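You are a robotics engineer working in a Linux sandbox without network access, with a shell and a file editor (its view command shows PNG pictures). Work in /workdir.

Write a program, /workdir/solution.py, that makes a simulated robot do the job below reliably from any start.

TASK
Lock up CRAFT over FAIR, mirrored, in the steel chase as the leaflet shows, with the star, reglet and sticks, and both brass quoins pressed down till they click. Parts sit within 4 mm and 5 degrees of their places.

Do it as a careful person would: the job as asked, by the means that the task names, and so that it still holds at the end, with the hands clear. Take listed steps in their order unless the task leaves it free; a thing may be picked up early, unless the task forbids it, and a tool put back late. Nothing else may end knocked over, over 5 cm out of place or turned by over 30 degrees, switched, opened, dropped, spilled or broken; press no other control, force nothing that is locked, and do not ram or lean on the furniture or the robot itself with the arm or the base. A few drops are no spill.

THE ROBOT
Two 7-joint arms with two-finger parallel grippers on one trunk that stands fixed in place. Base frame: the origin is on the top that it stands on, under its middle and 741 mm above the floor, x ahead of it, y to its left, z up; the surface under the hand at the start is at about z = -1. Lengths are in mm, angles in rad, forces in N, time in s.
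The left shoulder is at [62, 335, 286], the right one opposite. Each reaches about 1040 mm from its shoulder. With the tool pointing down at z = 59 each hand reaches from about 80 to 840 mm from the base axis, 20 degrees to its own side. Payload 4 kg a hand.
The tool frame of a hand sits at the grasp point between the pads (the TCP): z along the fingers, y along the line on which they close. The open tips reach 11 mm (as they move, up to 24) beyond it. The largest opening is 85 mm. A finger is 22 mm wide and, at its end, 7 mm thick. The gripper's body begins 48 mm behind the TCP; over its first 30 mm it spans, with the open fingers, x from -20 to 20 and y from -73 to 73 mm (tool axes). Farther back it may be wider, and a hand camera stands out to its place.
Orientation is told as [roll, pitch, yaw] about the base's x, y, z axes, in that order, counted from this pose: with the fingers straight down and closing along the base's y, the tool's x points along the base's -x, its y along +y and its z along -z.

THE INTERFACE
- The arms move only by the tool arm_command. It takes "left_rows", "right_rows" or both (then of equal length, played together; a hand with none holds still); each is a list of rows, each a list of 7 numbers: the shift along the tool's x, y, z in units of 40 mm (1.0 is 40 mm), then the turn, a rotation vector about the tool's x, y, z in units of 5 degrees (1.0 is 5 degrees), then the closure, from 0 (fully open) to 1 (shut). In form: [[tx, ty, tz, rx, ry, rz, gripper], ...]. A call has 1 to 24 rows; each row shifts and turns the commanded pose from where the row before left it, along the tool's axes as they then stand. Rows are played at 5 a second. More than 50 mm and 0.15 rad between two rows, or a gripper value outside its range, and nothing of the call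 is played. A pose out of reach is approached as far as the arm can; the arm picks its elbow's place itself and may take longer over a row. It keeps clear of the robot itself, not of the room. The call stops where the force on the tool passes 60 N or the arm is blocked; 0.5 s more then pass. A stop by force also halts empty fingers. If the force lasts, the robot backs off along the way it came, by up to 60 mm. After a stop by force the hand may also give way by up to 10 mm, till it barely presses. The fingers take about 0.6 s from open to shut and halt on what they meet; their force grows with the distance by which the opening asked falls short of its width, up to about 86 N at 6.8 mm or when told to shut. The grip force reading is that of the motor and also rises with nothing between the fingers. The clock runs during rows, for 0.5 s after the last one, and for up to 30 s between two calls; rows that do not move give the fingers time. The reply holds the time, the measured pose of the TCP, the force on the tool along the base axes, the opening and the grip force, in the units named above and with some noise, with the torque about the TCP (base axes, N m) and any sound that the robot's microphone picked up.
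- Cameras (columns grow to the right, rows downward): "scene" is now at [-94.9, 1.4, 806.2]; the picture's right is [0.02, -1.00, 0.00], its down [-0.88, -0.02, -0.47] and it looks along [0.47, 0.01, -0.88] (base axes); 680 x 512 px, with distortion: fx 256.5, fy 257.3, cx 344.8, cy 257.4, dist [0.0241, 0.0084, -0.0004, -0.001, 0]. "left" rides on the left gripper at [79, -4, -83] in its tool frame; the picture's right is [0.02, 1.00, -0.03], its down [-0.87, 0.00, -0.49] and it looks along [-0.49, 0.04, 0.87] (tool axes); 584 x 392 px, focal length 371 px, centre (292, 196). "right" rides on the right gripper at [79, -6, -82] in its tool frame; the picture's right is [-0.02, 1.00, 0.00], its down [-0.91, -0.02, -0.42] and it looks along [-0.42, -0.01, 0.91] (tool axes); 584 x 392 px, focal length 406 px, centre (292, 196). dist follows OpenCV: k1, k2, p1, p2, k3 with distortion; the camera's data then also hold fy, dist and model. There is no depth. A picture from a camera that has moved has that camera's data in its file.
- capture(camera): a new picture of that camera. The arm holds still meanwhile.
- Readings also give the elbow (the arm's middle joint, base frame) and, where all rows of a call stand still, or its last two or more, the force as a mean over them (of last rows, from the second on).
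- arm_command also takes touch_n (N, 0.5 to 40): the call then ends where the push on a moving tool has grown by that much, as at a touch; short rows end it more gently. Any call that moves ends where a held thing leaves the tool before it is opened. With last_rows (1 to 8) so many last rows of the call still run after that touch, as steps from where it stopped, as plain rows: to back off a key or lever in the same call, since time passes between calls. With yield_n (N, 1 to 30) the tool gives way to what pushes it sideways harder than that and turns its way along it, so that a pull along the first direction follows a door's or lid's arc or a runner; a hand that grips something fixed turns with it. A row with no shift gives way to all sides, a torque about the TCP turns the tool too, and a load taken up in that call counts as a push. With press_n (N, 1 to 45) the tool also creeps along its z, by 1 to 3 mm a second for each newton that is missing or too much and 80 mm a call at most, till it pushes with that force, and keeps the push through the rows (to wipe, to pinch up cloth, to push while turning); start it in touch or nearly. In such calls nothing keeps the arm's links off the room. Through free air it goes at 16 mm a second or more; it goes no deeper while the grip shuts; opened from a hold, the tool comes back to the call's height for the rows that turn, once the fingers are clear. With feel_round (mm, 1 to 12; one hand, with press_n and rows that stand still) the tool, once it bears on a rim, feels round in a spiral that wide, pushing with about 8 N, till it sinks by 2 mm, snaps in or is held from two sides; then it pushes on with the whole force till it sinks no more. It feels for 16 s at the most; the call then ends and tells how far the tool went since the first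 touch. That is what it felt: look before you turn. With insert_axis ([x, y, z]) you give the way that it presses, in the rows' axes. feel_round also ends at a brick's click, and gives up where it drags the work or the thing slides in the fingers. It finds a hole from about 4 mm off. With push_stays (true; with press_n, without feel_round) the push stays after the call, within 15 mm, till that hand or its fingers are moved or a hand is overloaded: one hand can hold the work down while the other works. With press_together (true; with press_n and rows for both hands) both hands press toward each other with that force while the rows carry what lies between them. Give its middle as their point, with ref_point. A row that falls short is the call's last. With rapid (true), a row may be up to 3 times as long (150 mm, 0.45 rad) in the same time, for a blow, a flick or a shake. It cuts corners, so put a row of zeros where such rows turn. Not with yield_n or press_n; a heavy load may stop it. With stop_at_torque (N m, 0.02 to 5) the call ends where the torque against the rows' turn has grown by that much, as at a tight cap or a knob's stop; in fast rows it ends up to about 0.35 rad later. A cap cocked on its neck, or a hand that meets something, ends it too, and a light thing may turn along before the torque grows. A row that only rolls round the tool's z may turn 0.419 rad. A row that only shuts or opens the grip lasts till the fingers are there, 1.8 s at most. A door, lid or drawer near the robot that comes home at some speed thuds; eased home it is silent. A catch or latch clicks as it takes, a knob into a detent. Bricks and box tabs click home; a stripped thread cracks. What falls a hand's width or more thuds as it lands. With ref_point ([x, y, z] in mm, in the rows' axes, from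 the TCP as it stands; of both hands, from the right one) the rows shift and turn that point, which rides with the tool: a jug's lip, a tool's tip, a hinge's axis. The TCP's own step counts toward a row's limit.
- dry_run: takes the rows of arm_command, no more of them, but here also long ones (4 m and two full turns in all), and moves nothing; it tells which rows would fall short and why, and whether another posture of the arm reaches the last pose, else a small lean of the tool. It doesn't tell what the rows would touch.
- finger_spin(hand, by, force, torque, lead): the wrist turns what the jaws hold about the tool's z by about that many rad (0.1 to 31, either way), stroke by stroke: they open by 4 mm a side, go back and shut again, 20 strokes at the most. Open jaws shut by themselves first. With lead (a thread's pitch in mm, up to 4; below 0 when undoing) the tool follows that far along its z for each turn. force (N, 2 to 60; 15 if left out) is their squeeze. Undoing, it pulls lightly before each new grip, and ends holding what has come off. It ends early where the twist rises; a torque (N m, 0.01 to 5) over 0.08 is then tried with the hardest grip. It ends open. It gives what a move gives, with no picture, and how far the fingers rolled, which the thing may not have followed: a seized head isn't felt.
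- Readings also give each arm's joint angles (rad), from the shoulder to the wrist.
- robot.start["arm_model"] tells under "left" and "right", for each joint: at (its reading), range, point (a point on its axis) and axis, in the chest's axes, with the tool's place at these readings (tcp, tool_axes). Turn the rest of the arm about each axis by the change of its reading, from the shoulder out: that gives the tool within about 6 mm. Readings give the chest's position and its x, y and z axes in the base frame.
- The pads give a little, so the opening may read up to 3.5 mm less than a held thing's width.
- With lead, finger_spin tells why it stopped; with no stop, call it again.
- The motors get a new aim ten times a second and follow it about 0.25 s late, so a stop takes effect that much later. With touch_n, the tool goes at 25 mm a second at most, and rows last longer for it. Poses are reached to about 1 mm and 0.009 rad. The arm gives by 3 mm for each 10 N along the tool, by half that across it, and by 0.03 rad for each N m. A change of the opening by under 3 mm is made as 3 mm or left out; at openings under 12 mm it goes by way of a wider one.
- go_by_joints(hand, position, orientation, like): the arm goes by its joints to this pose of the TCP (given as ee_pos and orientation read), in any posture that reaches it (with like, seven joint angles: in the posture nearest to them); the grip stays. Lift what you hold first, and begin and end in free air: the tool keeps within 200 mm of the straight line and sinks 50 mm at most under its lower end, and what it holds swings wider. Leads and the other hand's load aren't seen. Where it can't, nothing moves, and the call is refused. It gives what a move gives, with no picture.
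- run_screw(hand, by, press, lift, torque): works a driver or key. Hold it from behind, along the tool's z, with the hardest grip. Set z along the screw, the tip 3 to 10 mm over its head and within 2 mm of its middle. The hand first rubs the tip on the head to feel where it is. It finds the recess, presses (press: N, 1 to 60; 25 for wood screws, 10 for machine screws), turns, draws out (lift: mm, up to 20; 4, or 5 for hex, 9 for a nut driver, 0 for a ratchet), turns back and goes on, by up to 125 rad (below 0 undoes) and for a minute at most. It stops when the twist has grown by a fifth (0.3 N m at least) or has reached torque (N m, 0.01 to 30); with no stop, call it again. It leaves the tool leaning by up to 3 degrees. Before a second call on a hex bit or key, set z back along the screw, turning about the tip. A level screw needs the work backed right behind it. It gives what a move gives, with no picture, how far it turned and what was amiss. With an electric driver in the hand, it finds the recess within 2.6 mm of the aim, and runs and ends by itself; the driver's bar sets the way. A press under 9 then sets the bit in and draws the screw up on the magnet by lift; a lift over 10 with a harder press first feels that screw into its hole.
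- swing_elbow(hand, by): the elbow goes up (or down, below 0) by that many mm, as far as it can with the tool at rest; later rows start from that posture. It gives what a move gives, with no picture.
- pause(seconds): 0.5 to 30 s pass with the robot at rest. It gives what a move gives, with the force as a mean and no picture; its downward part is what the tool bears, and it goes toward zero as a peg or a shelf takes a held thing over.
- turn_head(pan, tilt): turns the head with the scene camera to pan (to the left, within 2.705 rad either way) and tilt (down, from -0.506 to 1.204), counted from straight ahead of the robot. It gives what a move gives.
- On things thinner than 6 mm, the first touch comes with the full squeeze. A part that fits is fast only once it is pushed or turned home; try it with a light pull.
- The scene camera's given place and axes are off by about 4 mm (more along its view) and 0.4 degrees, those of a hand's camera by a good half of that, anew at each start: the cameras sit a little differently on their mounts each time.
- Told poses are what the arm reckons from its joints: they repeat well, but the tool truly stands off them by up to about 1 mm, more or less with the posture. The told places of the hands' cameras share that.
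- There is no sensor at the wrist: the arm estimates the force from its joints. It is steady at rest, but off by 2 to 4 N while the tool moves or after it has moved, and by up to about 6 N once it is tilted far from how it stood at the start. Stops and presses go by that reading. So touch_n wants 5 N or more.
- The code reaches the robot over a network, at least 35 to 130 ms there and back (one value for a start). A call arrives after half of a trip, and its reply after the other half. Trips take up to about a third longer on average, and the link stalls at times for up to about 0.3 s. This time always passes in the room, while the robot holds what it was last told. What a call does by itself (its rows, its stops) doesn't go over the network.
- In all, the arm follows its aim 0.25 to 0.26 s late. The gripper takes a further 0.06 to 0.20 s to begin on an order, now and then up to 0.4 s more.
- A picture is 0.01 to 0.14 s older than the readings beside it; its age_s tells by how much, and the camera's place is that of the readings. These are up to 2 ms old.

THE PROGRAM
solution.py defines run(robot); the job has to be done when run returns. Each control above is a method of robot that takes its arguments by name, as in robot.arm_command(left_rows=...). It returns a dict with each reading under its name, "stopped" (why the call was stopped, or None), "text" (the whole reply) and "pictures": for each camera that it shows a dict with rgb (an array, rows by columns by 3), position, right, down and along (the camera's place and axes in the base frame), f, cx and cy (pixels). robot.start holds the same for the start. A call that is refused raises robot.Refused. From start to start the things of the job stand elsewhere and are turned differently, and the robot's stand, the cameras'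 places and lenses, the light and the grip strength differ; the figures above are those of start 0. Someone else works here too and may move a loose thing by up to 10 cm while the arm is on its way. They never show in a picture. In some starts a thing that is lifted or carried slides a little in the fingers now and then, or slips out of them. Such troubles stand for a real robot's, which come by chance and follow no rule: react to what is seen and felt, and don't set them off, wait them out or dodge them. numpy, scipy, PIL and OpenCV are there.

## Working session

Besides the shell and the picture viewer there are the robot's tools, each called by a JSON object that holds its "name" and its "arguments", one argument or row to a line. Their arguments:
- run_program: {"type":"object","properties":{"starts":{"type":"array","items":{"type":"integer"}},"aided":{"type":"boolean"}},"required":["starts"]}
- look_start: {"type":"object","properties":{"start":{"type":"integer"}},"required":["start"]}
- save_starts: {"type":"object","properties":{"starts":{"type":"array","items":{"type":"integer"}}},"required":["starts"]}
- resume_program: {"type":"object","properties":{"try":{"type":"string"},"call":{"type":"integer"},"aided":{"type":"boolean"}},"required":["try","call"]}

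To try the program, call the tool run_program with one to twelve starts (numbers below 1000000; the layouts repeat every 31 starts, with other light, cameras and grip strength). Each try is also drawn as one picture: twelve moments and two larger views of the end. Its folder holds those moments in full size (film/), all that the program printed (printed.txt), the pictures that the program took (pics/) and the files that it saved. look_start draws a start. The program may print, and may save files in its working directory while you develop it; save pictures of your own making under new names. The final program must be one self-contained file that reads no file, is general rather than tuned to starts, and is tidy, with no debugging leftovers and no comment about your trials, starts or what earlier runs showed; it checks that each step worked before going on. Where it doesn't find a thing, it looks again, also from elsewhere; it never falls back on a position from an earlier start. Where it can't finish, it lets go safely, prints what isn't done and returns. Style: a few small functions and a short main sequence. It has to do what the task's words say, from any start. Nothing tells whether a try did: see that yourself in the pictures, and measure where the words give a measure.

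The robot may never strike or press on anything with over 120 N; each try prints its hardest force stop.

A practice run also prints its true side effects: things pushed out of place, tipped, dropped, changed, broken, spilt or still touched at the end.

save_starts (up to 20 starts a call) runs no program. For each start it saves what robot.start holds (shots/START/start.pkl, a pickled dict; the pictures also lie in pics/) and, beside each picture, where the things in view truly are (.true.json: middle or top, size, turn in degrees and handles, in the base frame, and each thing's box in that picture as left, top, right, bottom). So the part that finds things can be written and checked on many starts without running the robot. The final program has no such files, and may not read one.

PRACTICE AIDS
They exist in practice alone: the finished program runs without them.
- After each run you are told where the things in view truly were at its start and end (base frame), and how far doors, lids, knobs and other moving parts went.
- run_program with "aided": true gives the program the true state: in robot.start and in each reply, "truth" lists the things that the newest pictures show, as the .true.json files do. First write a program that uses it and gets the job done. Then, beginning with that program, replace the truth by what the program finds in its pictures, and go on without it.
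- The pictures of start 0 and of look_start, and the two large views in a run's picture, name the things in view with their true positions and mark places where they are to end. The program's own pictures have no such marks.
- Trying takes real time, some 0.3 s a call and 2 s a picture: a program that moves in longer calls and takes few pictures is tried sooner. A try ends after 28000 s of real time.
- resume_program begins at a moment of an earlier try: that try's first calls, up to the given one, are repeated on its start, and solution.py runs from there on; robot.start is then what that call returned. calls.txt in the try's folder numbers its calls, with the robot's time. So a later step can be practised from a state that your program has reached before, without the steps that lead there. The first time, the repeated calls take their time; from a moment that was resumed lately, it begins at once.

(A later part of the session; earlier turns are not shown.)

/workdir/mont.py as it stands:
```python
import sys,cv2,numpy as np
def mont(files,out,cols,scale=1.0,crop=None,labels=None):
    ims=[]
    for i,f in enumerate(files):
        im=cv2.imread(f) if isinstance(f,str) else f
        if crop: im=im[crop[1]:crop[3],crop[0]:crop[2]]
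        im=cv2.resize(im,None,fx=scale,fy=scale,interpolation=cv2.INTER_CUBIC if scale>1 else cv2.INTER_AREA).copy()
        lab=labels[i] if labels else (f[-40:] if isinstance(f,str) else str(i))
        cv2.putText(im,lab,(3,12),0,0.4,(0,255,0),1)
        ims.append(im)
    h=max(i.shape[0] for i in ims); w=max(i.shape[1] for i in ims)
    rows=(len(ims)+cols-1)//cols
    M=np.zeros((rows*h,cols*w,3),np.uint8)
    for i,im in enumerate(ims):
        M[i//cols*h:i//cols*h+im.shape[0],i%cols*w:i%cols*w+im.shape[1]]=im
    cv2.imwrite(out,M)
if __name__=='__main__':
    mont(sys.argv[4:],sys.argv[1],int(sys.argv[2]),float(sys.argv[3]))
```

View /workdir/tmp/m.png

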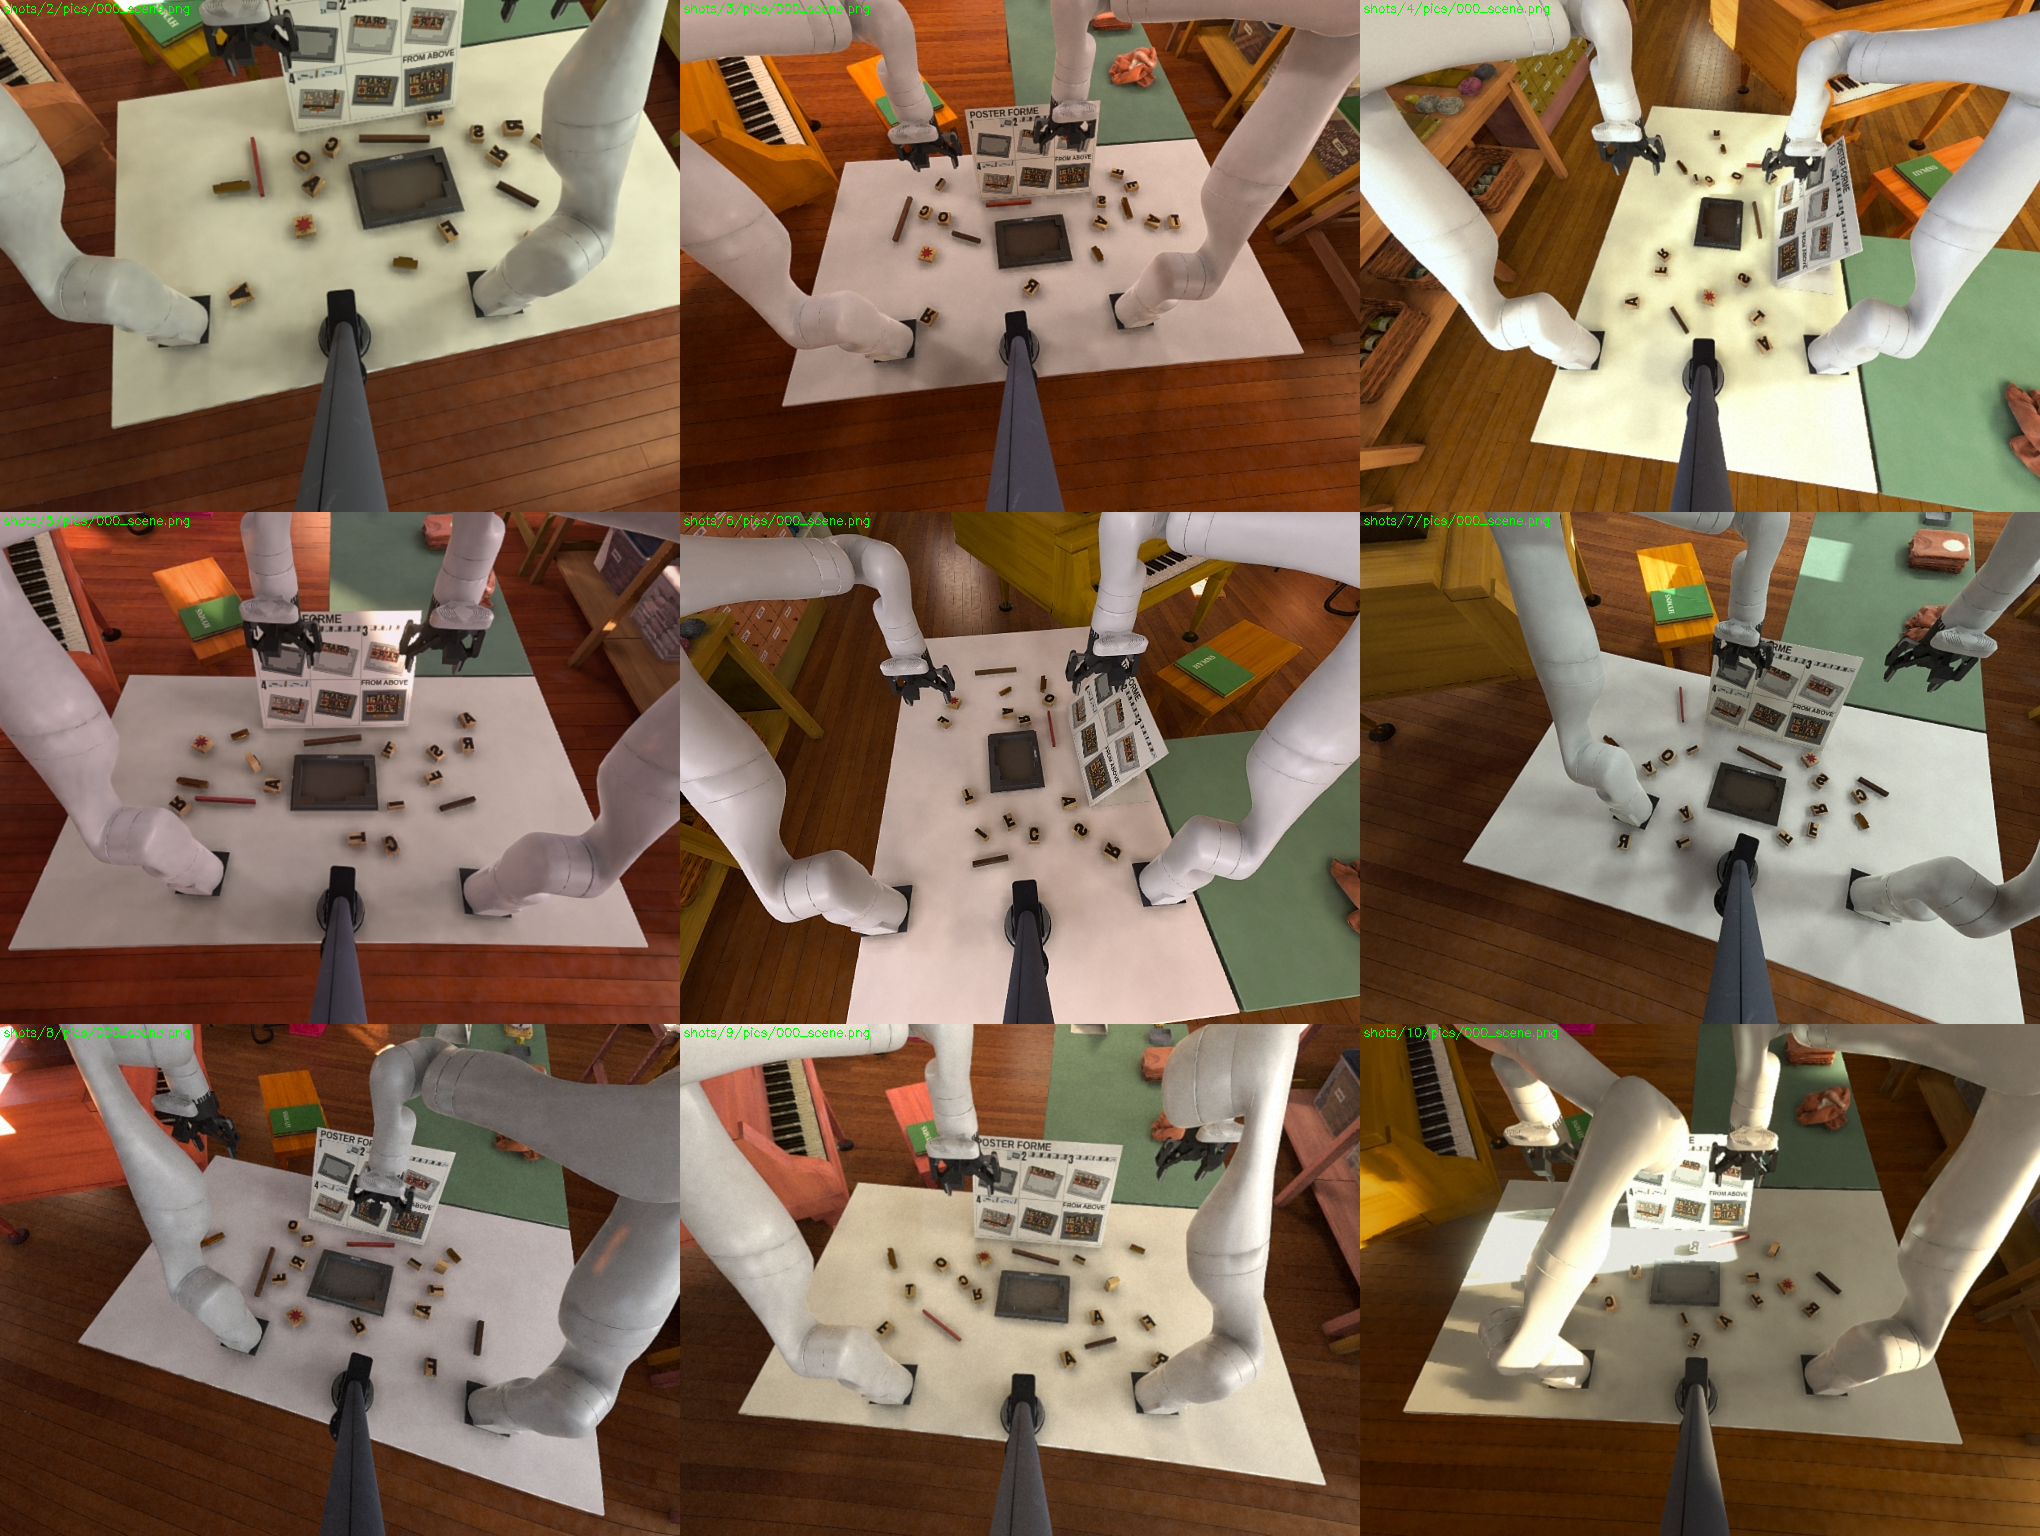

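View /workdir/tmp/m2.png

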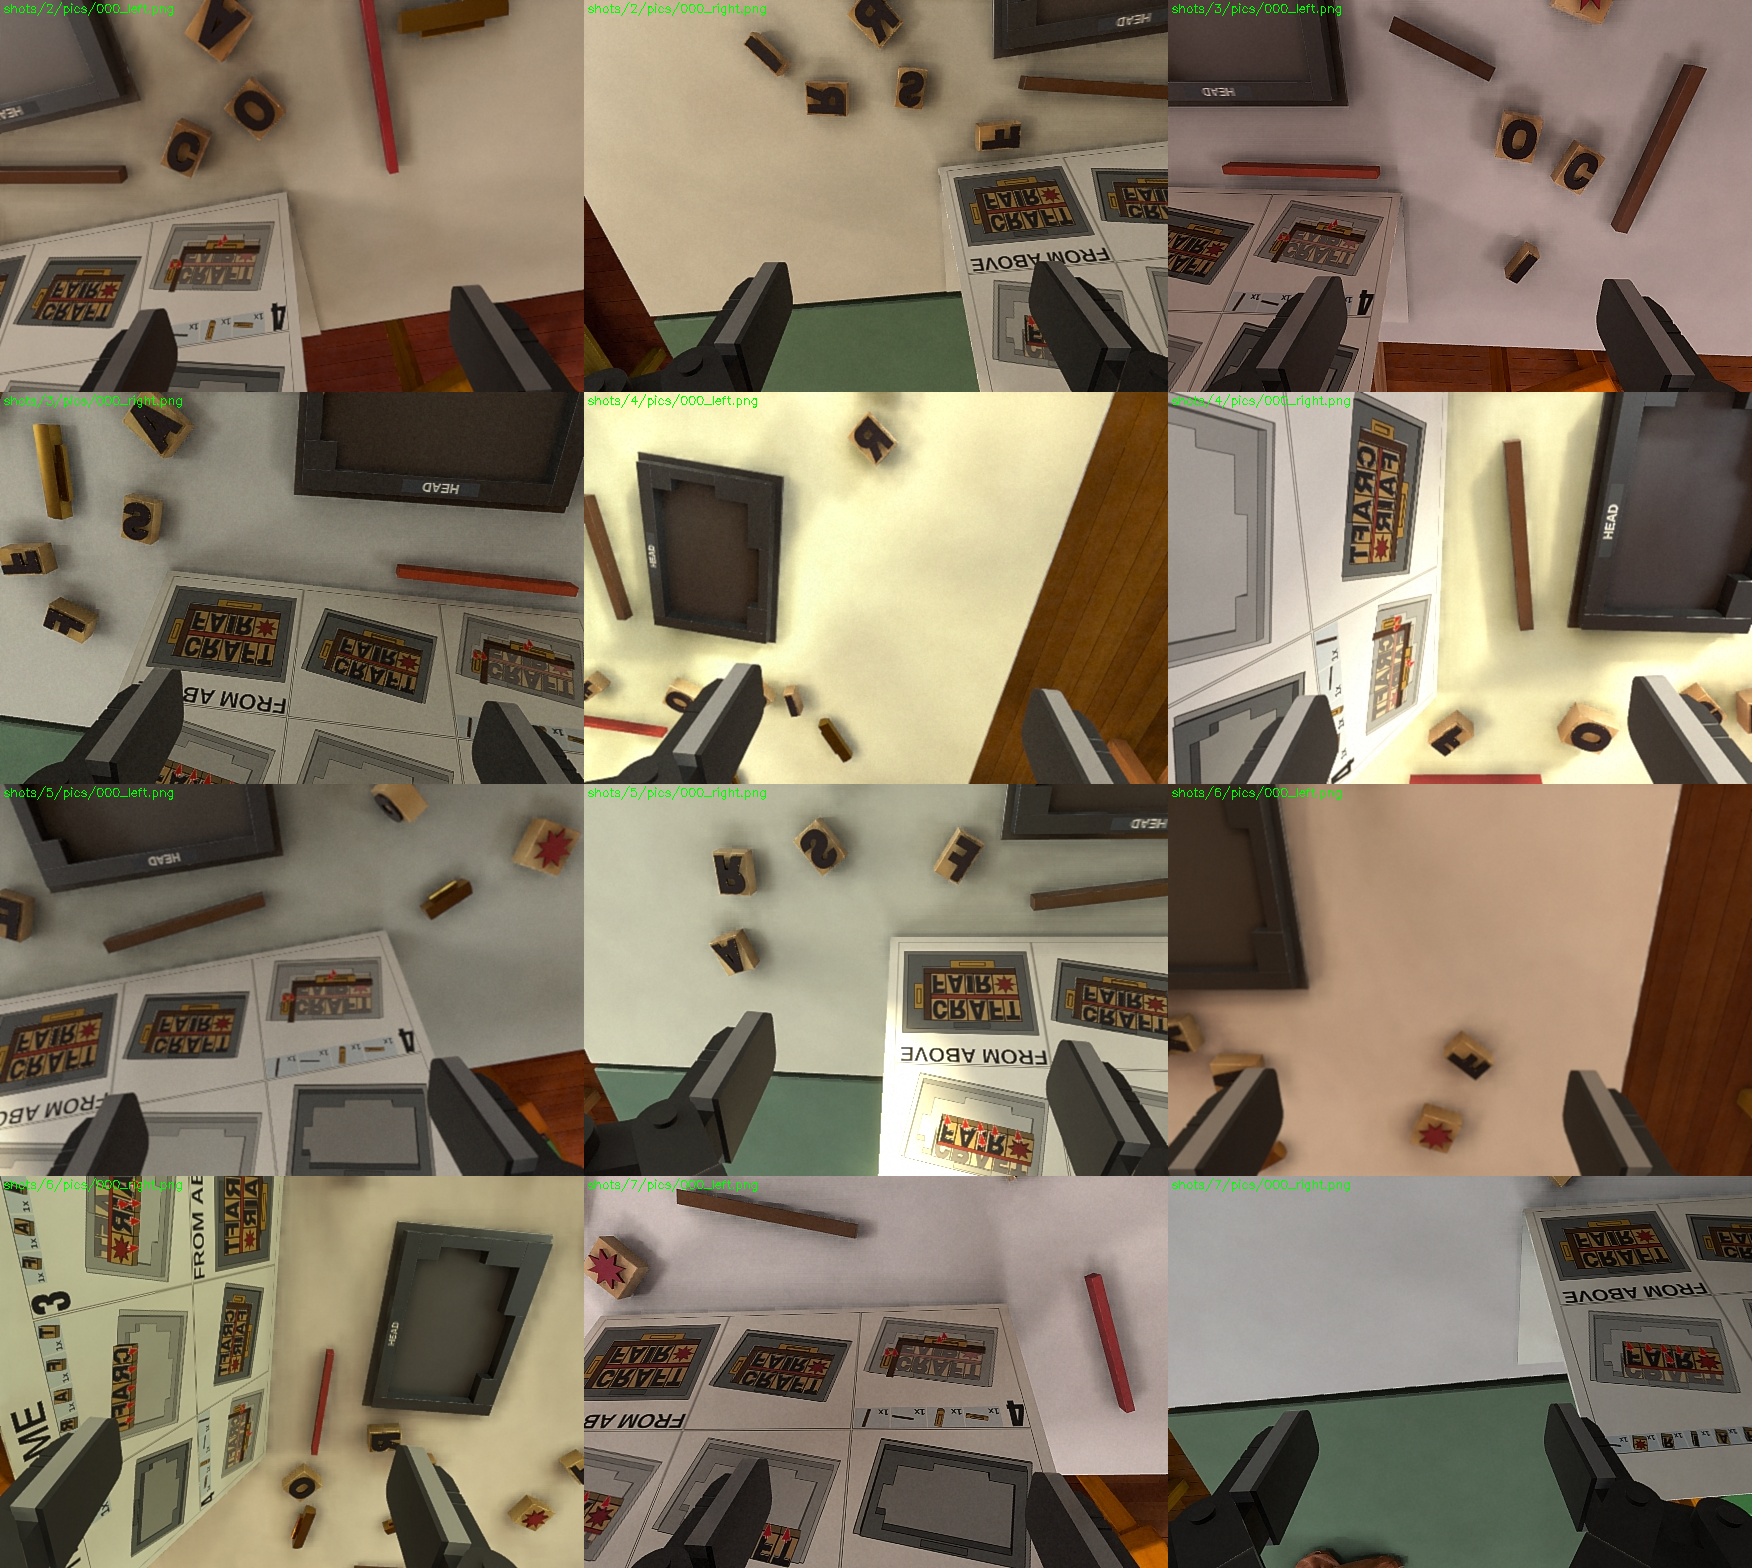

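```bash
cd /workdir; cat > solution.py <<'E'
import numpy as np, pickle, json
from scipy.spatial.transform import Rotation as Rot
R0=np.diag([-1.,1,-1])
class Arm:
    def __init__(s,robot,h):
        s.r=robot; s.h=h; s.take(robot.start); s.g=0
        c=robot.start['pictures'][h]
        s.cp=s.R.T@(np.array(c['position'])-s.p); s.cR=s.R.T@np.array([c['right'],c['down'],c['along']]).T
    def take(s,d):
        s.d=d; s.p=np.array(d[s.h+'_ee_pos']); s.R=Rot.from_euler('xyz',d[s.h+'_orientation']).as_matrix()@R0
    def go(s,p,R=None,step=40,**k):
        R=s.R if R is None else R
        p=np.array(p,float); rv=Rot.from_matrix(s.R.T@R).as_rotvec()
        n=int(max(1,np.ceil(np.linalg.norm(p-s.p)/step),np.ceil(np.linalg.norm(rv)/.14)))
        rows=[]
        for i in range(n):
            Ri=s.R@Rot.from_rotvec(rv*i/n).as_matrix()
            rows.append([*(Ri.T@(p-s.p)/n/40),*(np.degrees(rv)/n/5),s.g])
        for i in range(0,n,24):
            d=s.r.arm_command(**{s.h+'_rows':rows[i:i+24]},**k)
        s.take(d)
        print(s.h,'go',p.round(1),'err',(s.p-p).round(1),np.degrees(Rot.from_matrix(s.R.T@R).as_rotvec()).round(2),d['stopped'],d['clock'],d[s.h+'_joint angles'],list(d['pictures']))
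        return d
    def look(s,t,dist,R):
        cam=np.array(t)-dist*(R@s.cR[:,2])
        s.go(cam-R@s.cp,R)
        d=s.r.capture(camera=s.h)
        return d
def ori(r,p,y): return Rot.from_euler('xyz',np.radians([r,p,y])).as_matrix()@R0
def run(robot):
    L=Arm(robot,'left'); R=Arm(robot,'right')
    print(robot.start.get('truth'))
    L.go([400,60,330]); R.go([400,-400,330])
    print(L.d['text'])
    for t in ([570,70,65],[560,-70,65],[545,-200,65],[620,60,190],[610,-80,190],[595,-210,190]):
        d=L.look(t,200,ori(0,-25,-6))
        print([x for x in d['truth'] if 'block' not in x['name']])
    print(d['text'], d.keys())
    L.go([330,0,250],ori(0,0,0))
    d=L.look([315,-55,0],250,ori(0,25,-6))
    print([x for x in d['truth'] if 'block' not in x['name']])
    d=L.look([315,-55,0],220,ori(0,-10,-6))
    R.look([558,-349,5],170,ori(0,0,0))
    R.look([558,-349,5],170,ori(0,0,69))
    R.look([558,-349,5],170,ori(0,-25,69))
    R.go([450,-400,200],ori(0,0,69))
E
```

```text
(no output)
```

{"name": "run_program", "arguments": {
  "starts": [0],
  "aided": true
}}

```text
start 0: the program ran to its end; ended at 32 s after 26 calls; force stops 0; side effects: none; picture: runs/004_start0/film.png
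truly, at the start (base frame, mm): letter c type block middle [299.0, -204.0, 10.0], turned 114.0 degrees; letter r type block middle [405.0, 383.0, 10.0], turned 50.0 degrees; letter a type block middle [174.0, -251.0, 10.0], turned -5.0 degrees; letter f type block middle [331.0, -304.0, 10.0], turned 42.0 degrees; letter t type block middle [340.0, 287.0, 10.0], turned 140.0 degrees; letter f type block middle [261.0, 349.0, 10.0], turned -54.0 degrees; letter a type block middle [146.0, 157.0, 10.0], turned -76.0 degrees; letter i type block middle [431.0, -419.0, 10.0], turned 150.0 degrees; letter r type block middle [218.0, 251.0, 10.0], turned 94.0 degrees; star type block middle [351.0, -399.0, 10.0], turned 4.0 degrees; thin red reglet middle [500.0, 324.0, 6.0], turned -122.0 degrees; short spacing stick middle [395.0, 129.0, 6.0], turned 4.0 degrees; long spacing stick middle [457.0, 37.0, 6.0], turned -115.0 degrees; short quoin middle [147.0, -135.0, 6.0], turned -164.0 degrees; long quoin middle [558.0, -349.0, 6.0], turned 159.0 degrees; letter s type block middle [423.0, -340.0, 20.0], turned -69.0 degrees
truly, at the end (base frame, mm): letter c type block middle [299.0, -204.0, 10.0], turned 114.0 degrees; letter r type block middle [405.0, 383.0, 10.0], turned 50.0 degrees; letter a type block middle [174.0, -251.0, 10.0], turned -5.0 degrees; letter f type block middle [331.0, -304.0, 10.0], turned 42.0 degrees; letter t type block middle [340.0, 287.0, 10.0], turned 140.0 degrees; letter f type block middle [261.0, 349.0, 10.0], turned -54.0 degrees; letter a type block middle [146.0, 157.0, 10.0], turned -76.0 degrees; letter i type block middle [431.0, -419.0, 10.0], turned 150.0 degrees; letter r type block middle [218.0, 251.0, 10.0], turned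 94.0 degrees; star type block middle [351.0, -399.0, 10.0], turned 4.0 degrees; thin red reglet middle [500.0, 324.0, 6.0], turned -122.0 degrees; short spacing stick middle [395.0, 129.0, 6.0], turned 4.0 degrees; long spacing stick middle [457.0, 37.0, 6.0], turned -115.0 degrees; short quoin middle [147.0, -135.0, 6.0], turned -164.0 degrees; long quoin middle [558.0, -349.0, 6.0], turned 159.0 degrees; steel chase middle [320.0, -48.0, 8.0], turned -96.0 degrees
90.0, 12.0, 15.0], 'yaw': 4.0, 'tilt': 0, 'foot_top_z': [-1.0, 14.0]}, {'name': 'long spacing stick', 'centre': [457.0, 37.0, 6.0], 'size': [158.0, 12.0, 15.0], 'yaw': -115.0, 'tilt': 0, 'foot_top_z': [-1.0, 14.0]}, {'name': 'short quoin', 'centre': [147.0, -135.0, 6.0], 'size': [15.0, 48.0, 21.0], 'yaw': -164.0, 'tilt': 90, 'foot_top_z': [-1.0, 14.0]}, {'name': 'long quoin', 'centre': [558.0, -349.0, 6.0], 'size': [76.0, 15.0, 21.0], 'yaw': 159.0, 'tilt': 90, 'foot_top_z': [-1.0, 14.0]}, {'name': 'poster leaflet', 'centre': [606.0, -47.0, 140.0], 'size': [447.0, 205.0, 282.0], 'yaw': -98.0, 'tilt': 0, 'foot_top_z': [-1.0, 281.0]}]
taken dict_keys(['stopped', 'text', 'taken', 'truth', 'pictures'])
left go [330.   0. 250.] err [-0.1 -1.1 -2. ] [-0.17  0.    0.17] None 19.7 [0.585, 0.368, -0.412, 1.637, 0.155, 1.166, 2.105] []
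left go [332.9 -61.8 140.5] err [-0.2 -0.1  1.9] [ 0.06  0.13 -0.01] None 21.8 [0.562, 0.845, -0.443, 1.292, 0.017, 1.368, 2.321] []
[{'name': 'thin red reglet', 'centre': [500.0, 324.0, 6.0], 'size': [146.0, 8.0, 15.0], 'yaw': -122.0, 'tilt': 0, 'foot_top_z': [-1.0, 14.0]}, {'name': 'short spacing stick', 'centre': [395.0, 129.0, 6.0], 'size': [90.0, 12.0, 15.0], 'yaw': 4.0, 'tilt': 0, 'foot_top_z': [-1.0, 14.0]}, {'name': 'long spacing stick', 'centre': [457.0, 37.0, 6.0], 'size': [158.0, 12.0, 15.0], 'yaw': -115.0, 'tilt': 0, 'foot_top_z': [-1.0, 14.0]}, {'name': 'short quoin', 'centre': [147.0, -135.0, 6.0], 'size': [15.0, 48.0, 21.0], 'yaw': -164.0, 'tilt': 90, 'foot_top_z': [-1.0, 14.0]}, {'name': 'long quoin', 'centre': [558.0, -349.0, 6.0], 'size': [76.0, 15.0, 21.0], 'yaw': 159.0, 'tilt': 90, 'foot_top_z': [-1.0, 14.0]}, {'name': 'steel chase', 'centre': [320.0, -48.0, 8.0], 'size': [217.0, 161.0, 19.0], 'yaw': -96.0, 'tilt': 0, 'foot_top_z': [-1.0, 18.0]}]
left go [268.4 -53.9 102.5] err [-0.2  0.5 -1.7] [ 0.03 -0.09  0.15] None 24.3 [1.082, 0.532, -0.134, 1.932, 0.377, 0.635, 1.751] []
right go [ 565.8 -340.7   77.4] err [-1.3 -0.9 -0.3] [ 0.11 -0.23 -0.11] None 26.6 [0.489, 0.871, 0.895, 1.632, -0.771, 1.031, -2.491] []
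right go [ 553.1 -338.8   77.4] err [ 0.4  0.5 -0.3] [-0.11  0.    0.33] None 29.1 [0.349, 0.754, 0.595, 1.674, -0.522, 0.876, -1.471] []
right go [ 541.9 -368.    73.9] err [-0.4  0.1  0.8] [ 0.04 -0.02 -0.27] None 30.8 [-0.145, 0.721, 0.318, 1.794, -0.881, 0.89, -0.897] []
right go [ 450. -400.  200.] err [-0.6  0.8 -0.4] [-0.52  0.11 -0.02] None 32.3 [0.321, 0.358, 0.667, 1.862, -0.262, 0.998, -1.482] []
```

```bash
cd /workdir; ls runs/004_start0 runs/004_start0/pics; cat runs/004_start0/calls.txt | cut -c1-200 | head -8; grep -v "name'" runs/004_start0/printed.txt | head -40; python3 - <<'E'
from mont import mont
import glob,cv2
f=sorted(glob.glob('runs/004_start0/pics/*_left.png'))
print(f)
mont([cv2.imread(x)[::-1,::-1] for x in [f[4],f[5],f[6],f[1],f[2],f[3]]],'tmp/m.png',3,1.1)
g=sorted(glob.glob('runs/004_start0/pics/*_right.png'))
mont([cv2.imread(x)[::-1,::-1] for x in f[7:]+g[1:]],'tmp/m2.png',3,1.1)
E
```

```text
runs/004_start0:
calls.txt
film
film.png
pics
printed.txt
solution.py

runs/004_start0/pics:
000_left.json
000_left.png
000_right.json
000_right.png
000_scene.json
000_scene.png
005_left.json
005_left.png
007_left.json
007_left.png
009_left.json
009_left.png
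012_left.json
012_left.png
014_left.json
014_left.png
016_left.json
016_left.png
020_left.json
020_left.png
022_left.json
022_left.png
025_right.json
025_right.png
027_right.json
027_right.png
029_right.json
029_right.png
1 2.1 s arm_command
2 3.3 s arm_command
3 5.8 s arm_command
4 5.9 s capture
5 8.1 s arm_command
6 8.2 s capture
7 9.7 s arm_command
8 9.8 s capture
left go [400.  60. 330.] err [ 0.5 -0.3  0.4] [0. 0. 0.] None 2.1 [0.384, 0.332, -0.41, 1.412, 0.133, 1.428, 2.349] []
right go [ 400. -400.  330.] err [ 0.   0.  -0.4] [0.   0.17 0.  ] None 3.3 [0.916, 0.185, 1.344, 1.717, -0.187, 1.384, -2.684] []
clock: 2.1
left_ee_pos: [400.5, 59.7, 330.4]
left_orientation: [0.001, 0.002, 0.002]
left_wrist_force: [1.4, -0.3, 1.6]
left_torque: [0.26, 0.3, 0.06]
left_finger_gap: 85.1
left_grip_force: 0.0
left_joint angles: [0.384, 0.332, -0.41, 1.412, 0.133, 1.428, 2.349]
left_elbow: [187.0, 285.0, 684.9]
right_ee_pos: [459.2, -377.8, 239.3]
right_orientation: [0.002, 0.0, -0.002]
right_wrist_force: [-0.1, 0.2, 0.0]
right_torque: [-0.01, -0.04, -0.02]
right_finger_gap: 85.1
right_grip_force: 0.1
right_joint angles: [0.684, 0.459, 1.166, 1.768, -0.45, 1.218, -2.536]
right_elbow: [214.1, -216.0, 661.1]
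left joints allow a turn about the tool's z of: [1.571, -5.76]
chest position: [-0.1, 0.2, 285.7]
chest axes: [[1.0, 0.0, 0.0], [0.0, 1.0, 0.0], [0.0, 0.0, 1.0]]
head pan, tilt: [0.021, 1.079]
left go [514.8  72.8 140.3] err [ 0.5 -0.2  0.2] [-0.13  0.1  -0.27] None 5.8 [0.565, 0.496, -0.105, 1.927, 0.696, 0.428, 2.005] []
left go [504.8 -67.2 140.3] err [ 0.6  1.2 -0.2] [0.14 0.1  0.3 ] None 8.1 [0.791, 0.656, -0.141, 1.611, 0.663, 0.667, 1.866] []
left go [ 489.8 -197.2  140.3] err [-0.2  0.1 -0.4] [ 0.08 -0.08 -0.07] None 9.7 [0.962, 0.857, -0.161, 1.196, 0.606, 0.92, 1.864] []
left go [564.8  62.8 265.3] err [-0.9 -2.1  0.2] [-0.03 -0.08 -0.07] None 12.8 [0.407, 0.422, -0.276, 1.573, 0.454, 0.826, 2.356] []
left go [554.8 -77.2 265.3] err [0.7 2.1 0.4] [-0.03 -0.08 -0.07] None 15.0 [0.689, 0.606, -0.232, 1.26, 0.506, 1.012, 2.176] []
left go [ 539.8 -207.2  265.3] err [-0.  -0.8  0.4] [-0.01 -0.02 -0.01] None 16.6 [0.906, 0.864, -0.218, 0.766, 0.532, 1.279, 2.126] []
taken dict_keys(['stopped', 'text', 'taken', 'truth', 'pictures'])
left go [330.   0. 250.] err [-0.1 -1.1 -2. ] [-0.17  0.    0.17] None 19.7 [0.585, 0.368, -0.412, 1.637, 0.155, 1.166, 2.105] []
left go [332.9 -61.8 140.5] err [-0.2 -0.1  1.9] [ 0.06  0.13 -0.01] None 21.8 [0.562, 0.845, -0.443, 1.292, 0.017, 1.368, 2.321] []
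left go [268.4 -53.9 102.5] err [-0.2  0.5 -1.7] [ 0.03 -0.09  0.15] None 24.3 [1.082, 0.532, -0.134, 1.932, 0.377, 0.635, 1.751] []
right go [ 565.8 -340.7   77.4] err [-1.3 -0.9 -0.3] [ 0.11 -0.23 -0.11] None 26.6 [0.489, 0.871, 0.895, 1.632, -0.771, 1.031, -2.491] []
right go [ 553.1 -338.8   77.4] err [ 0.4  0.5 -0.3] [-0.11  0.    0.33] None 29.1 [0.349, 0.754, 0.595, 1.674, -0.522, 0.876, -1.471] []
right go [ 541.9 -368.    73.9] err [-0.4  0.1  0.8] [ 0.04 -0.02 -0.27] None 30.8 [-0.145, 0.721, 0.318, 1.794, -0.881, 0.89, -0.897] []
right go [ 450. -400.  200.] err [-0.6  0.8 -0.4] [-0.52  0.11 -0.02] None 32.3 [0.321, 0.358, 0.667, 1.862, -0.262, 0.998, -1.482] []
['runs/004_start0/pics/000_left.png', 'runs/004_start0/pics/005_left.png', 'runs/004_start0/pics/007_left.png', 'runs/004_start0/pics/009_left.png', 'runs/004_start0/pics/012_left.png', 'runs/004_start0/pics/014_left.png', 'runs/004_start0/pics/016_left.png', 'runs/004_start0/pics/020_left.png', 'runs/004_start0/pics/022_left.png']
```

View /workdir/tmp/m.png

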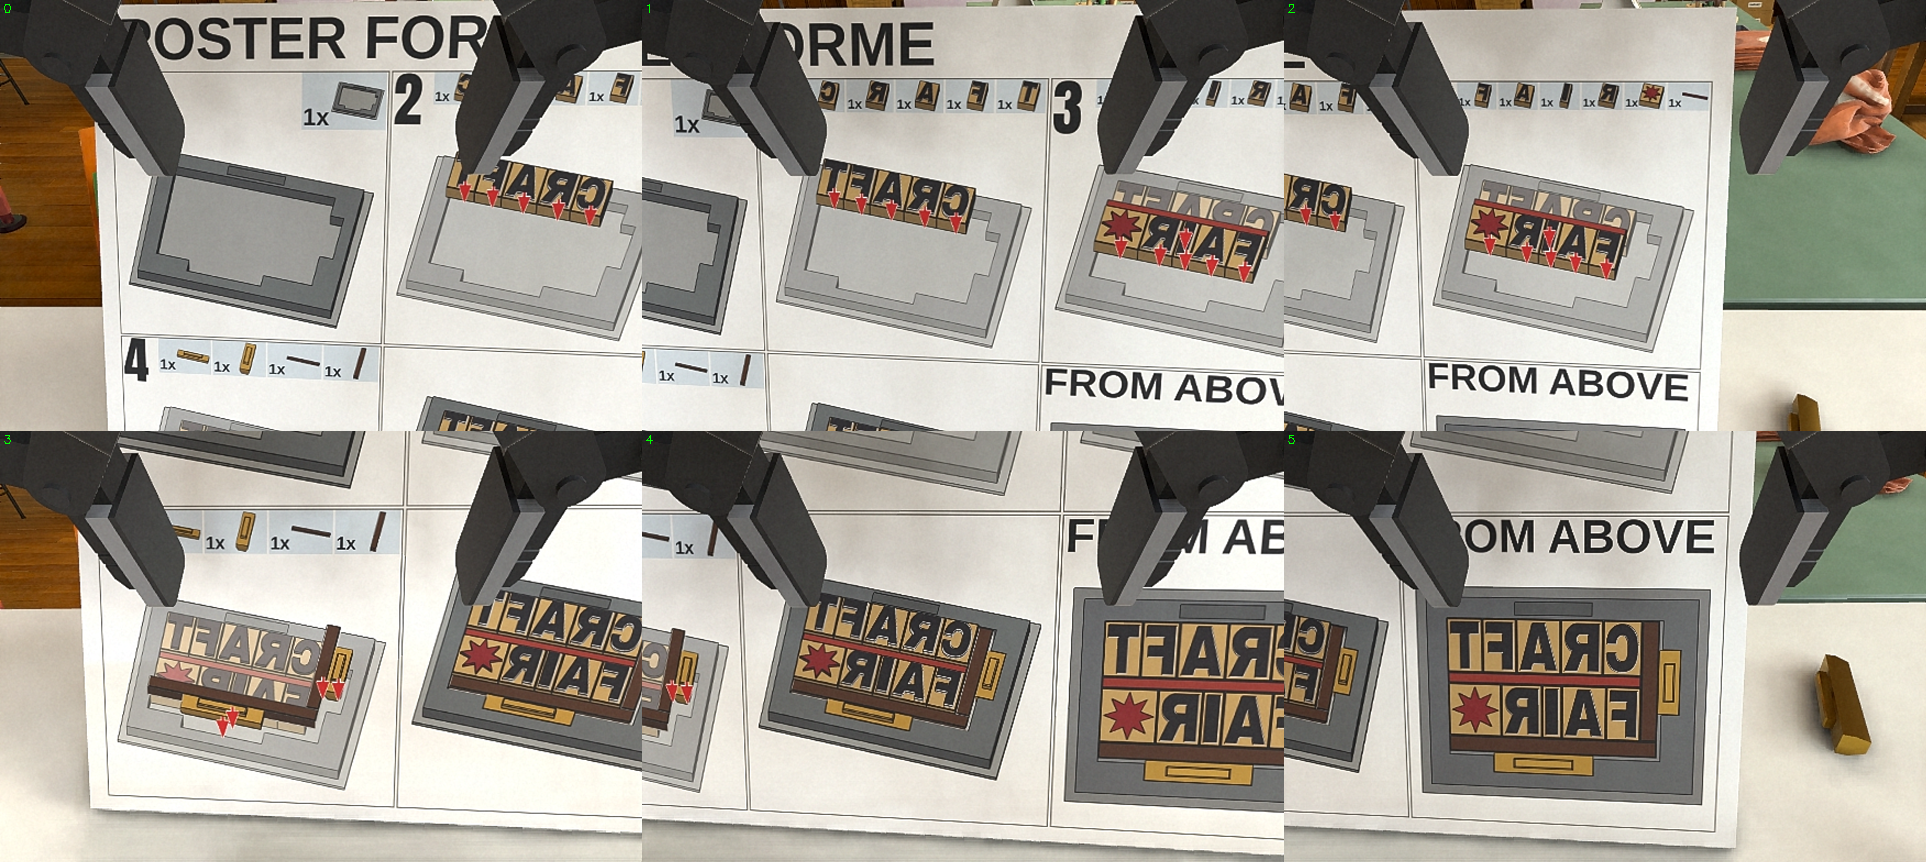

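View /workdir/tmp/m2.png

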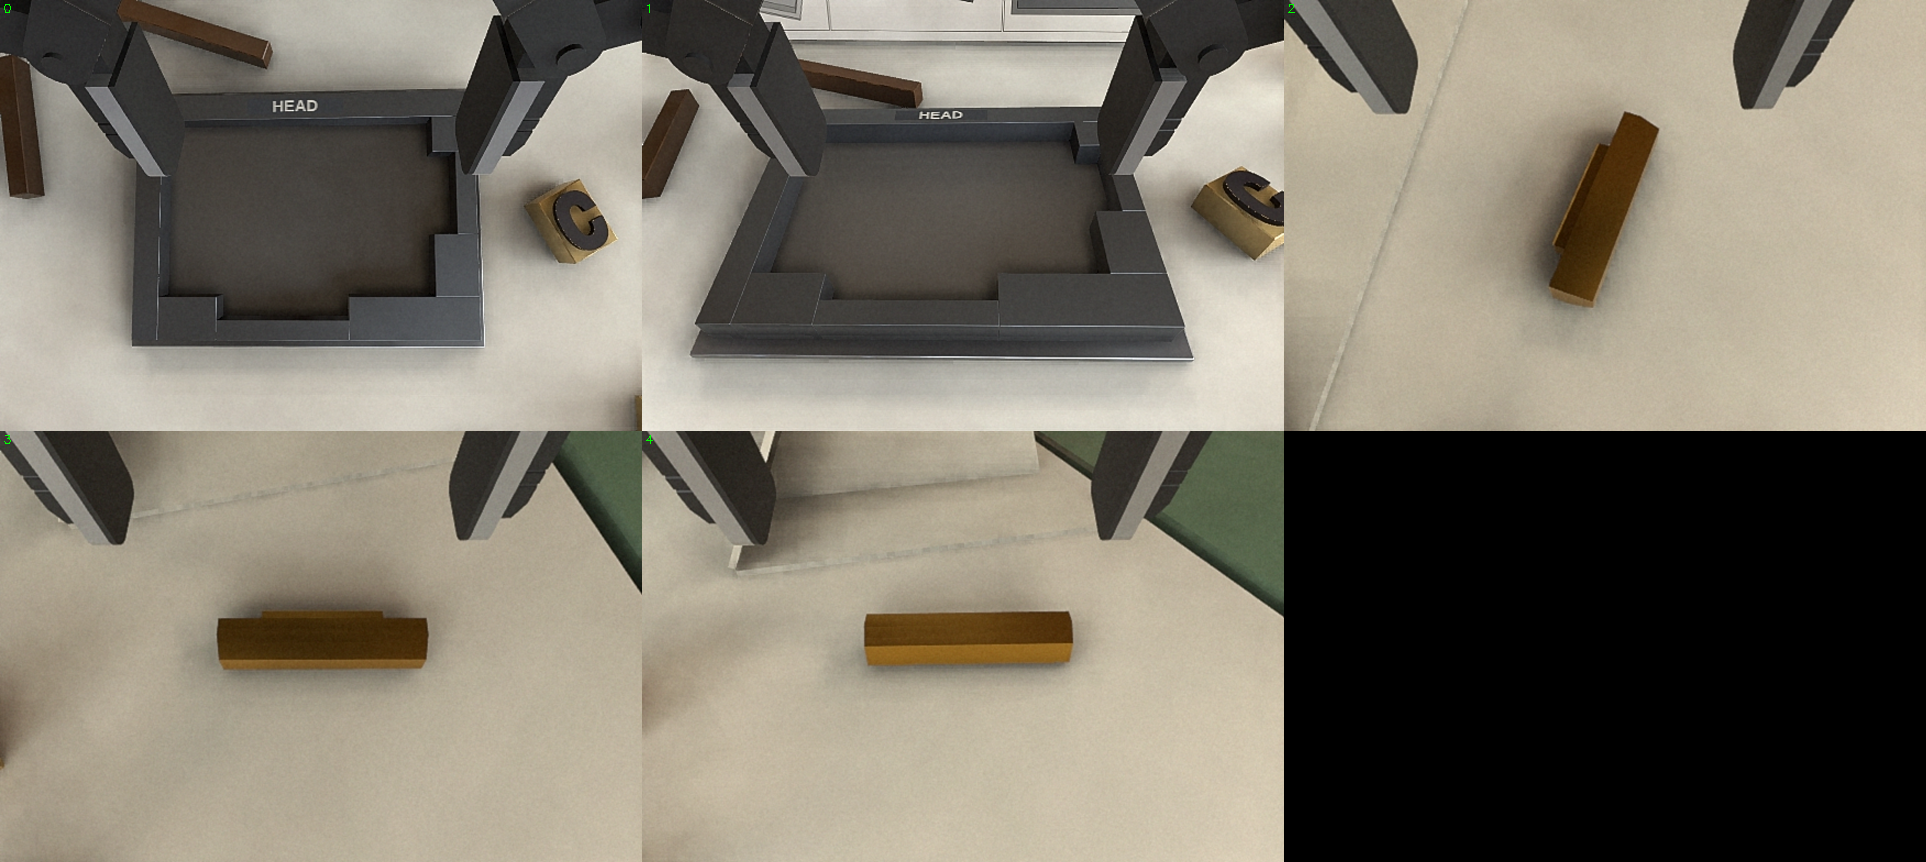

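View /workdir/runs/004_start0/film.png

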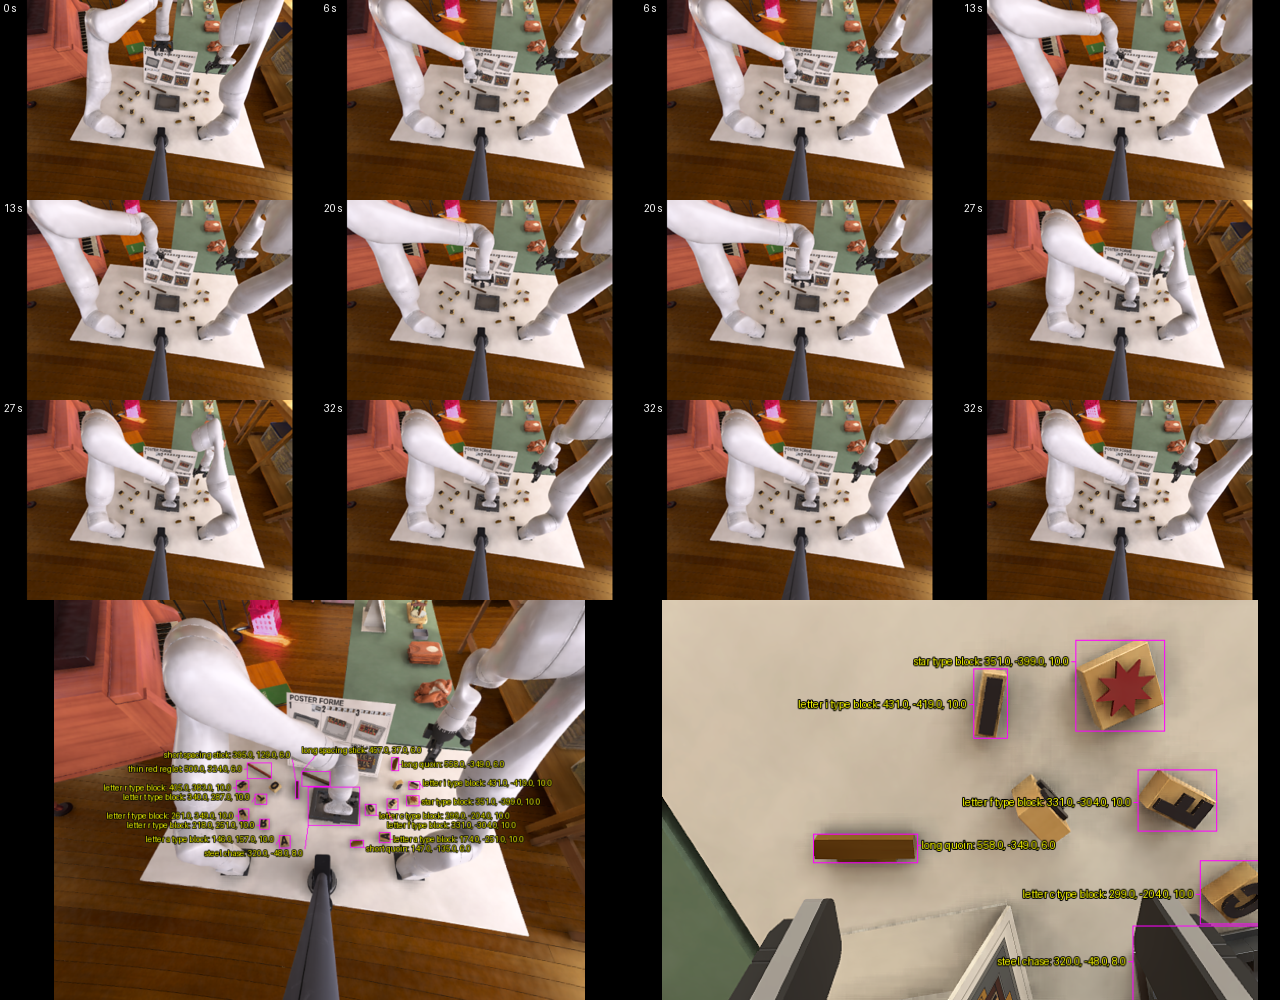

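```bash
cd /workdir; cat > dev.py <<'E'
import numpy as np, cv2, json, pickle, glob
from mont import mont
def load(path):
    path=path.replace('.png','').replace('.json','')
    d=json.load(open(path+'.json')); d={k:(np.array(v) if isinstance(v,list) else v) for k,v in d.items()}
    d['rgb']=cv2.imread(path+'.png')[:,:,::-1].copy(); return d
def proj(p,X):
    X=np.asarray(X,float)-p['position']; z=X@p['along']; x=X@p['right']/z; y=X@p['down']/z
    if 'dist' in p:
        k1,k2,p1,p2,k3=p['dist']; r=x*x+y*y; k=1+k1*r+k2*r*r+k3*r**3
        x,y=x*k+2*p1*x*y+p2*(r+2*x*x),y*k+p1*(r+2*y*y)+2*p2*x*y
    return np.stack([p['f']*x+p['cx'],p.get('fy',p['f'])*y+p['cy']],-1)
def top(p,c,size,res,z,yaw=0):
    "x up, y left"
    h,w=int(size[0]/res),int(size[1]/res)
    i,j=np.mgrid[:h,:w]; a=-(i-(h-1)/2)*res; b=-(j-(w-1)/2)*res
    cs,sn=np.cos(yaw),np.sin(yaw)
    X=np.stack([c[0]+cs*a-sn*b,c[1]+sn*a+cs*b,np.full(a.shape,z)],-1)
    uv=proj(p,X).astype(np.float32)
    return cv2.remap(p['rgb'],uv[...,0],uv[...,1],cv2.INTER_CUBIC)
def start(s): return pickle.load(open(f'/workdir/shots/{s}/start.pkl','rb'))
def truth(s):
    out=[]
    for c in('scene','left','right'):
        for t in json.load(open(f'/workdir/shots/{s}/pics/000_{c}.true.json'))['things']:
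            if not any(o['name']==t['name'] and o['centre']==t['centre'] for o in out): out.append(t)
    return out
E
python3 - <<'E'
from dev import *
ims=[]
for s in range(31):
    d=start(s); p=d['pictures']['scene']
    ims.append(top(p,(450,0),(1200,1300),4.5,0)[:,:,::-1])
mont(ims,'tmp/m.png',7)
for s in range(40):
    T=truth(s); d=start(s)
    print(s,[(t['name'][:6],t['centre'],t['yaw'],t['size'][0]) for t in T if 'chase' in t['name'] or 'leaf' in t['name']],[t['size'][0] for t in T if 'long sp' in t['name']],[round(d['pictures'][c]['f']) for c in ('scene','left','right')],['dist' in d['pictures'][c] for c in ('scene','left','right')].count(True))
E
```

```text
0 [] [158.0] [256, 371, 406] 1
1 [] [159.0] [306, 374, 346] 1
2 [] [179.0] [376, 390, 329] 1
3 [] [172.0] [280, 350, 403] 1
4 [('poster', [456.0, -334.0, 125.0], 172.0, 413.0)] [158.0] [282, 371, 394] 1
5 [('poster', [617.0, 55.0, 135.0], -85.0, 443.0)] [173.0] [323, 385, 406] 1
6 [('poster', [484.0, -291.0, 116.0], -179.0, 396.0)] [163.0] [307, 404, 379] 1
7 [('poster', [517.0, 62.0, 120.0], -87.0, 393.0)] [154.0] [287, 361, 332] 1
8 [('steel ', [311.0, 84.0, 1.0], -90.0, 242.0), ('poster', [604.0, 90.0, 121.0], -90.0, 413.0)] [176.0] [286, 392, 400] 1
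9 [] [157.0] [304, 354, 362] 1
10 [] [154.0] [295, 406, 374] 1
11 [('poster', [609.0, 191.0, 129.0], -89.0, 431.0)] [168.0] [255, 350, 323] 1
12 [('poster', [546.0, -80.0, 134.0], -97.0, 443.0)] [166.0] [350, 321, 373] 1
13 [('poster', [596.0, 142.0, 141.0], -84.0, 450.0)] [161.0] [312, 340, 369] 1
14 [] [160.0] [290, 344, 350] 1
15 [] [154.0] [272, 372, 367] 1
16 [('poster', [526.0, 39.0, 121.0], -89.0, 406.0), ('steel ', [268.0, -28.0, 2.0], -86.0, 210.0)] [153.0] [330, 358, 378] 1
17 [('poster', [615.0, 100.0, 130.0], -88.0, 419.0)] [157.0] [339, 374, 368] 1
18 [('poster', [596.0, 100.0, 127.0], -89.0, 413.0)] [155.0] [252, 407, 339] 1
19 [('poster', [586.0, 77.0, 121.0], -86.0, 398.0)] [157.0] [347, 384, 387] 1
20 [] [175.0] [297, 342, 392] 1
21 [('steel ', [327.0, 6.0, 8.0], -95.0, 238.0)] [174.0] [307, 399, 346] 1
22 [('poster', [607.0, -40.0, 140.0], -95.0, 445.0), ('steel ', [314.0, -19.0, 9.0], -95.0, 211.0)] [154.0] [244, 344, 325] 1
23 [('poster', [568.0, 116.0, 115.0], -94.0, 389.0)] [156.0] [300, 326, 389] 1
24 [] [159.0] [312, 332, 398] 1
25 [('poster', [590.0, -11.0, 137.0], -90.0, 434.0)] [158.0] [256, 351, 335] 1
26 [('poster', [587.0, -49.0, 126.0], -91.0, 424.0)] [179.0] [309, 339, 397] 1
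27 [('poster', [632.0, 39.0, 128.0], -90.0, 407.0), ('steel ', [338.0, 36.0, 9.0], -90.0, 212.0)] [155.0] [372, 376, 329] 1
28 [] [158.0] [270, 377, 394] 1
29 [('poster', [613.0, 51.0, 128.0], -84.0, 435.0)] [166.0] [296, 404, 343] 1
30 [] [178.0] [272, 336, 344] 1
31 [('poster', [606.0, -47.0, 140.0], -98.0, 447.0)] [158.0] [296, 347, 378] 1
32 [] [159.0] [292, 383, 350] 1
33 [] [179.0] [286, 354, 360] 1
34 [('poster', [590.0, -120.0, 118.0], -91.0, 402.0)] [172.0] [326, 385, 376] 1
35 [('poster', [456.0, -334.0, 125.0], 172.0, 413.0)] [158.0] [274, 404, 339] 1
36 [('poster', [617.0, 55.0, 135.0], -85.0, 443.0)] [173.0] [300, 397, 333] 1
37 [('poster', [484.0, -291.0, 116.0], -179.0, 396.0)] [163.0] [289, 350, 404] 1
38 [('poster', [517.0, 62.0, 120.0], -87.0, 393.0)] [154.0] [282, 378, 400] 1
39 [('steel ', [311.0, 84.0, 1.0], -90.0, 242.0), ('poster', [604.0, 90.0, 121.0], -90.0, 413.0)] [176.0] [355, 381, 405] 1
```

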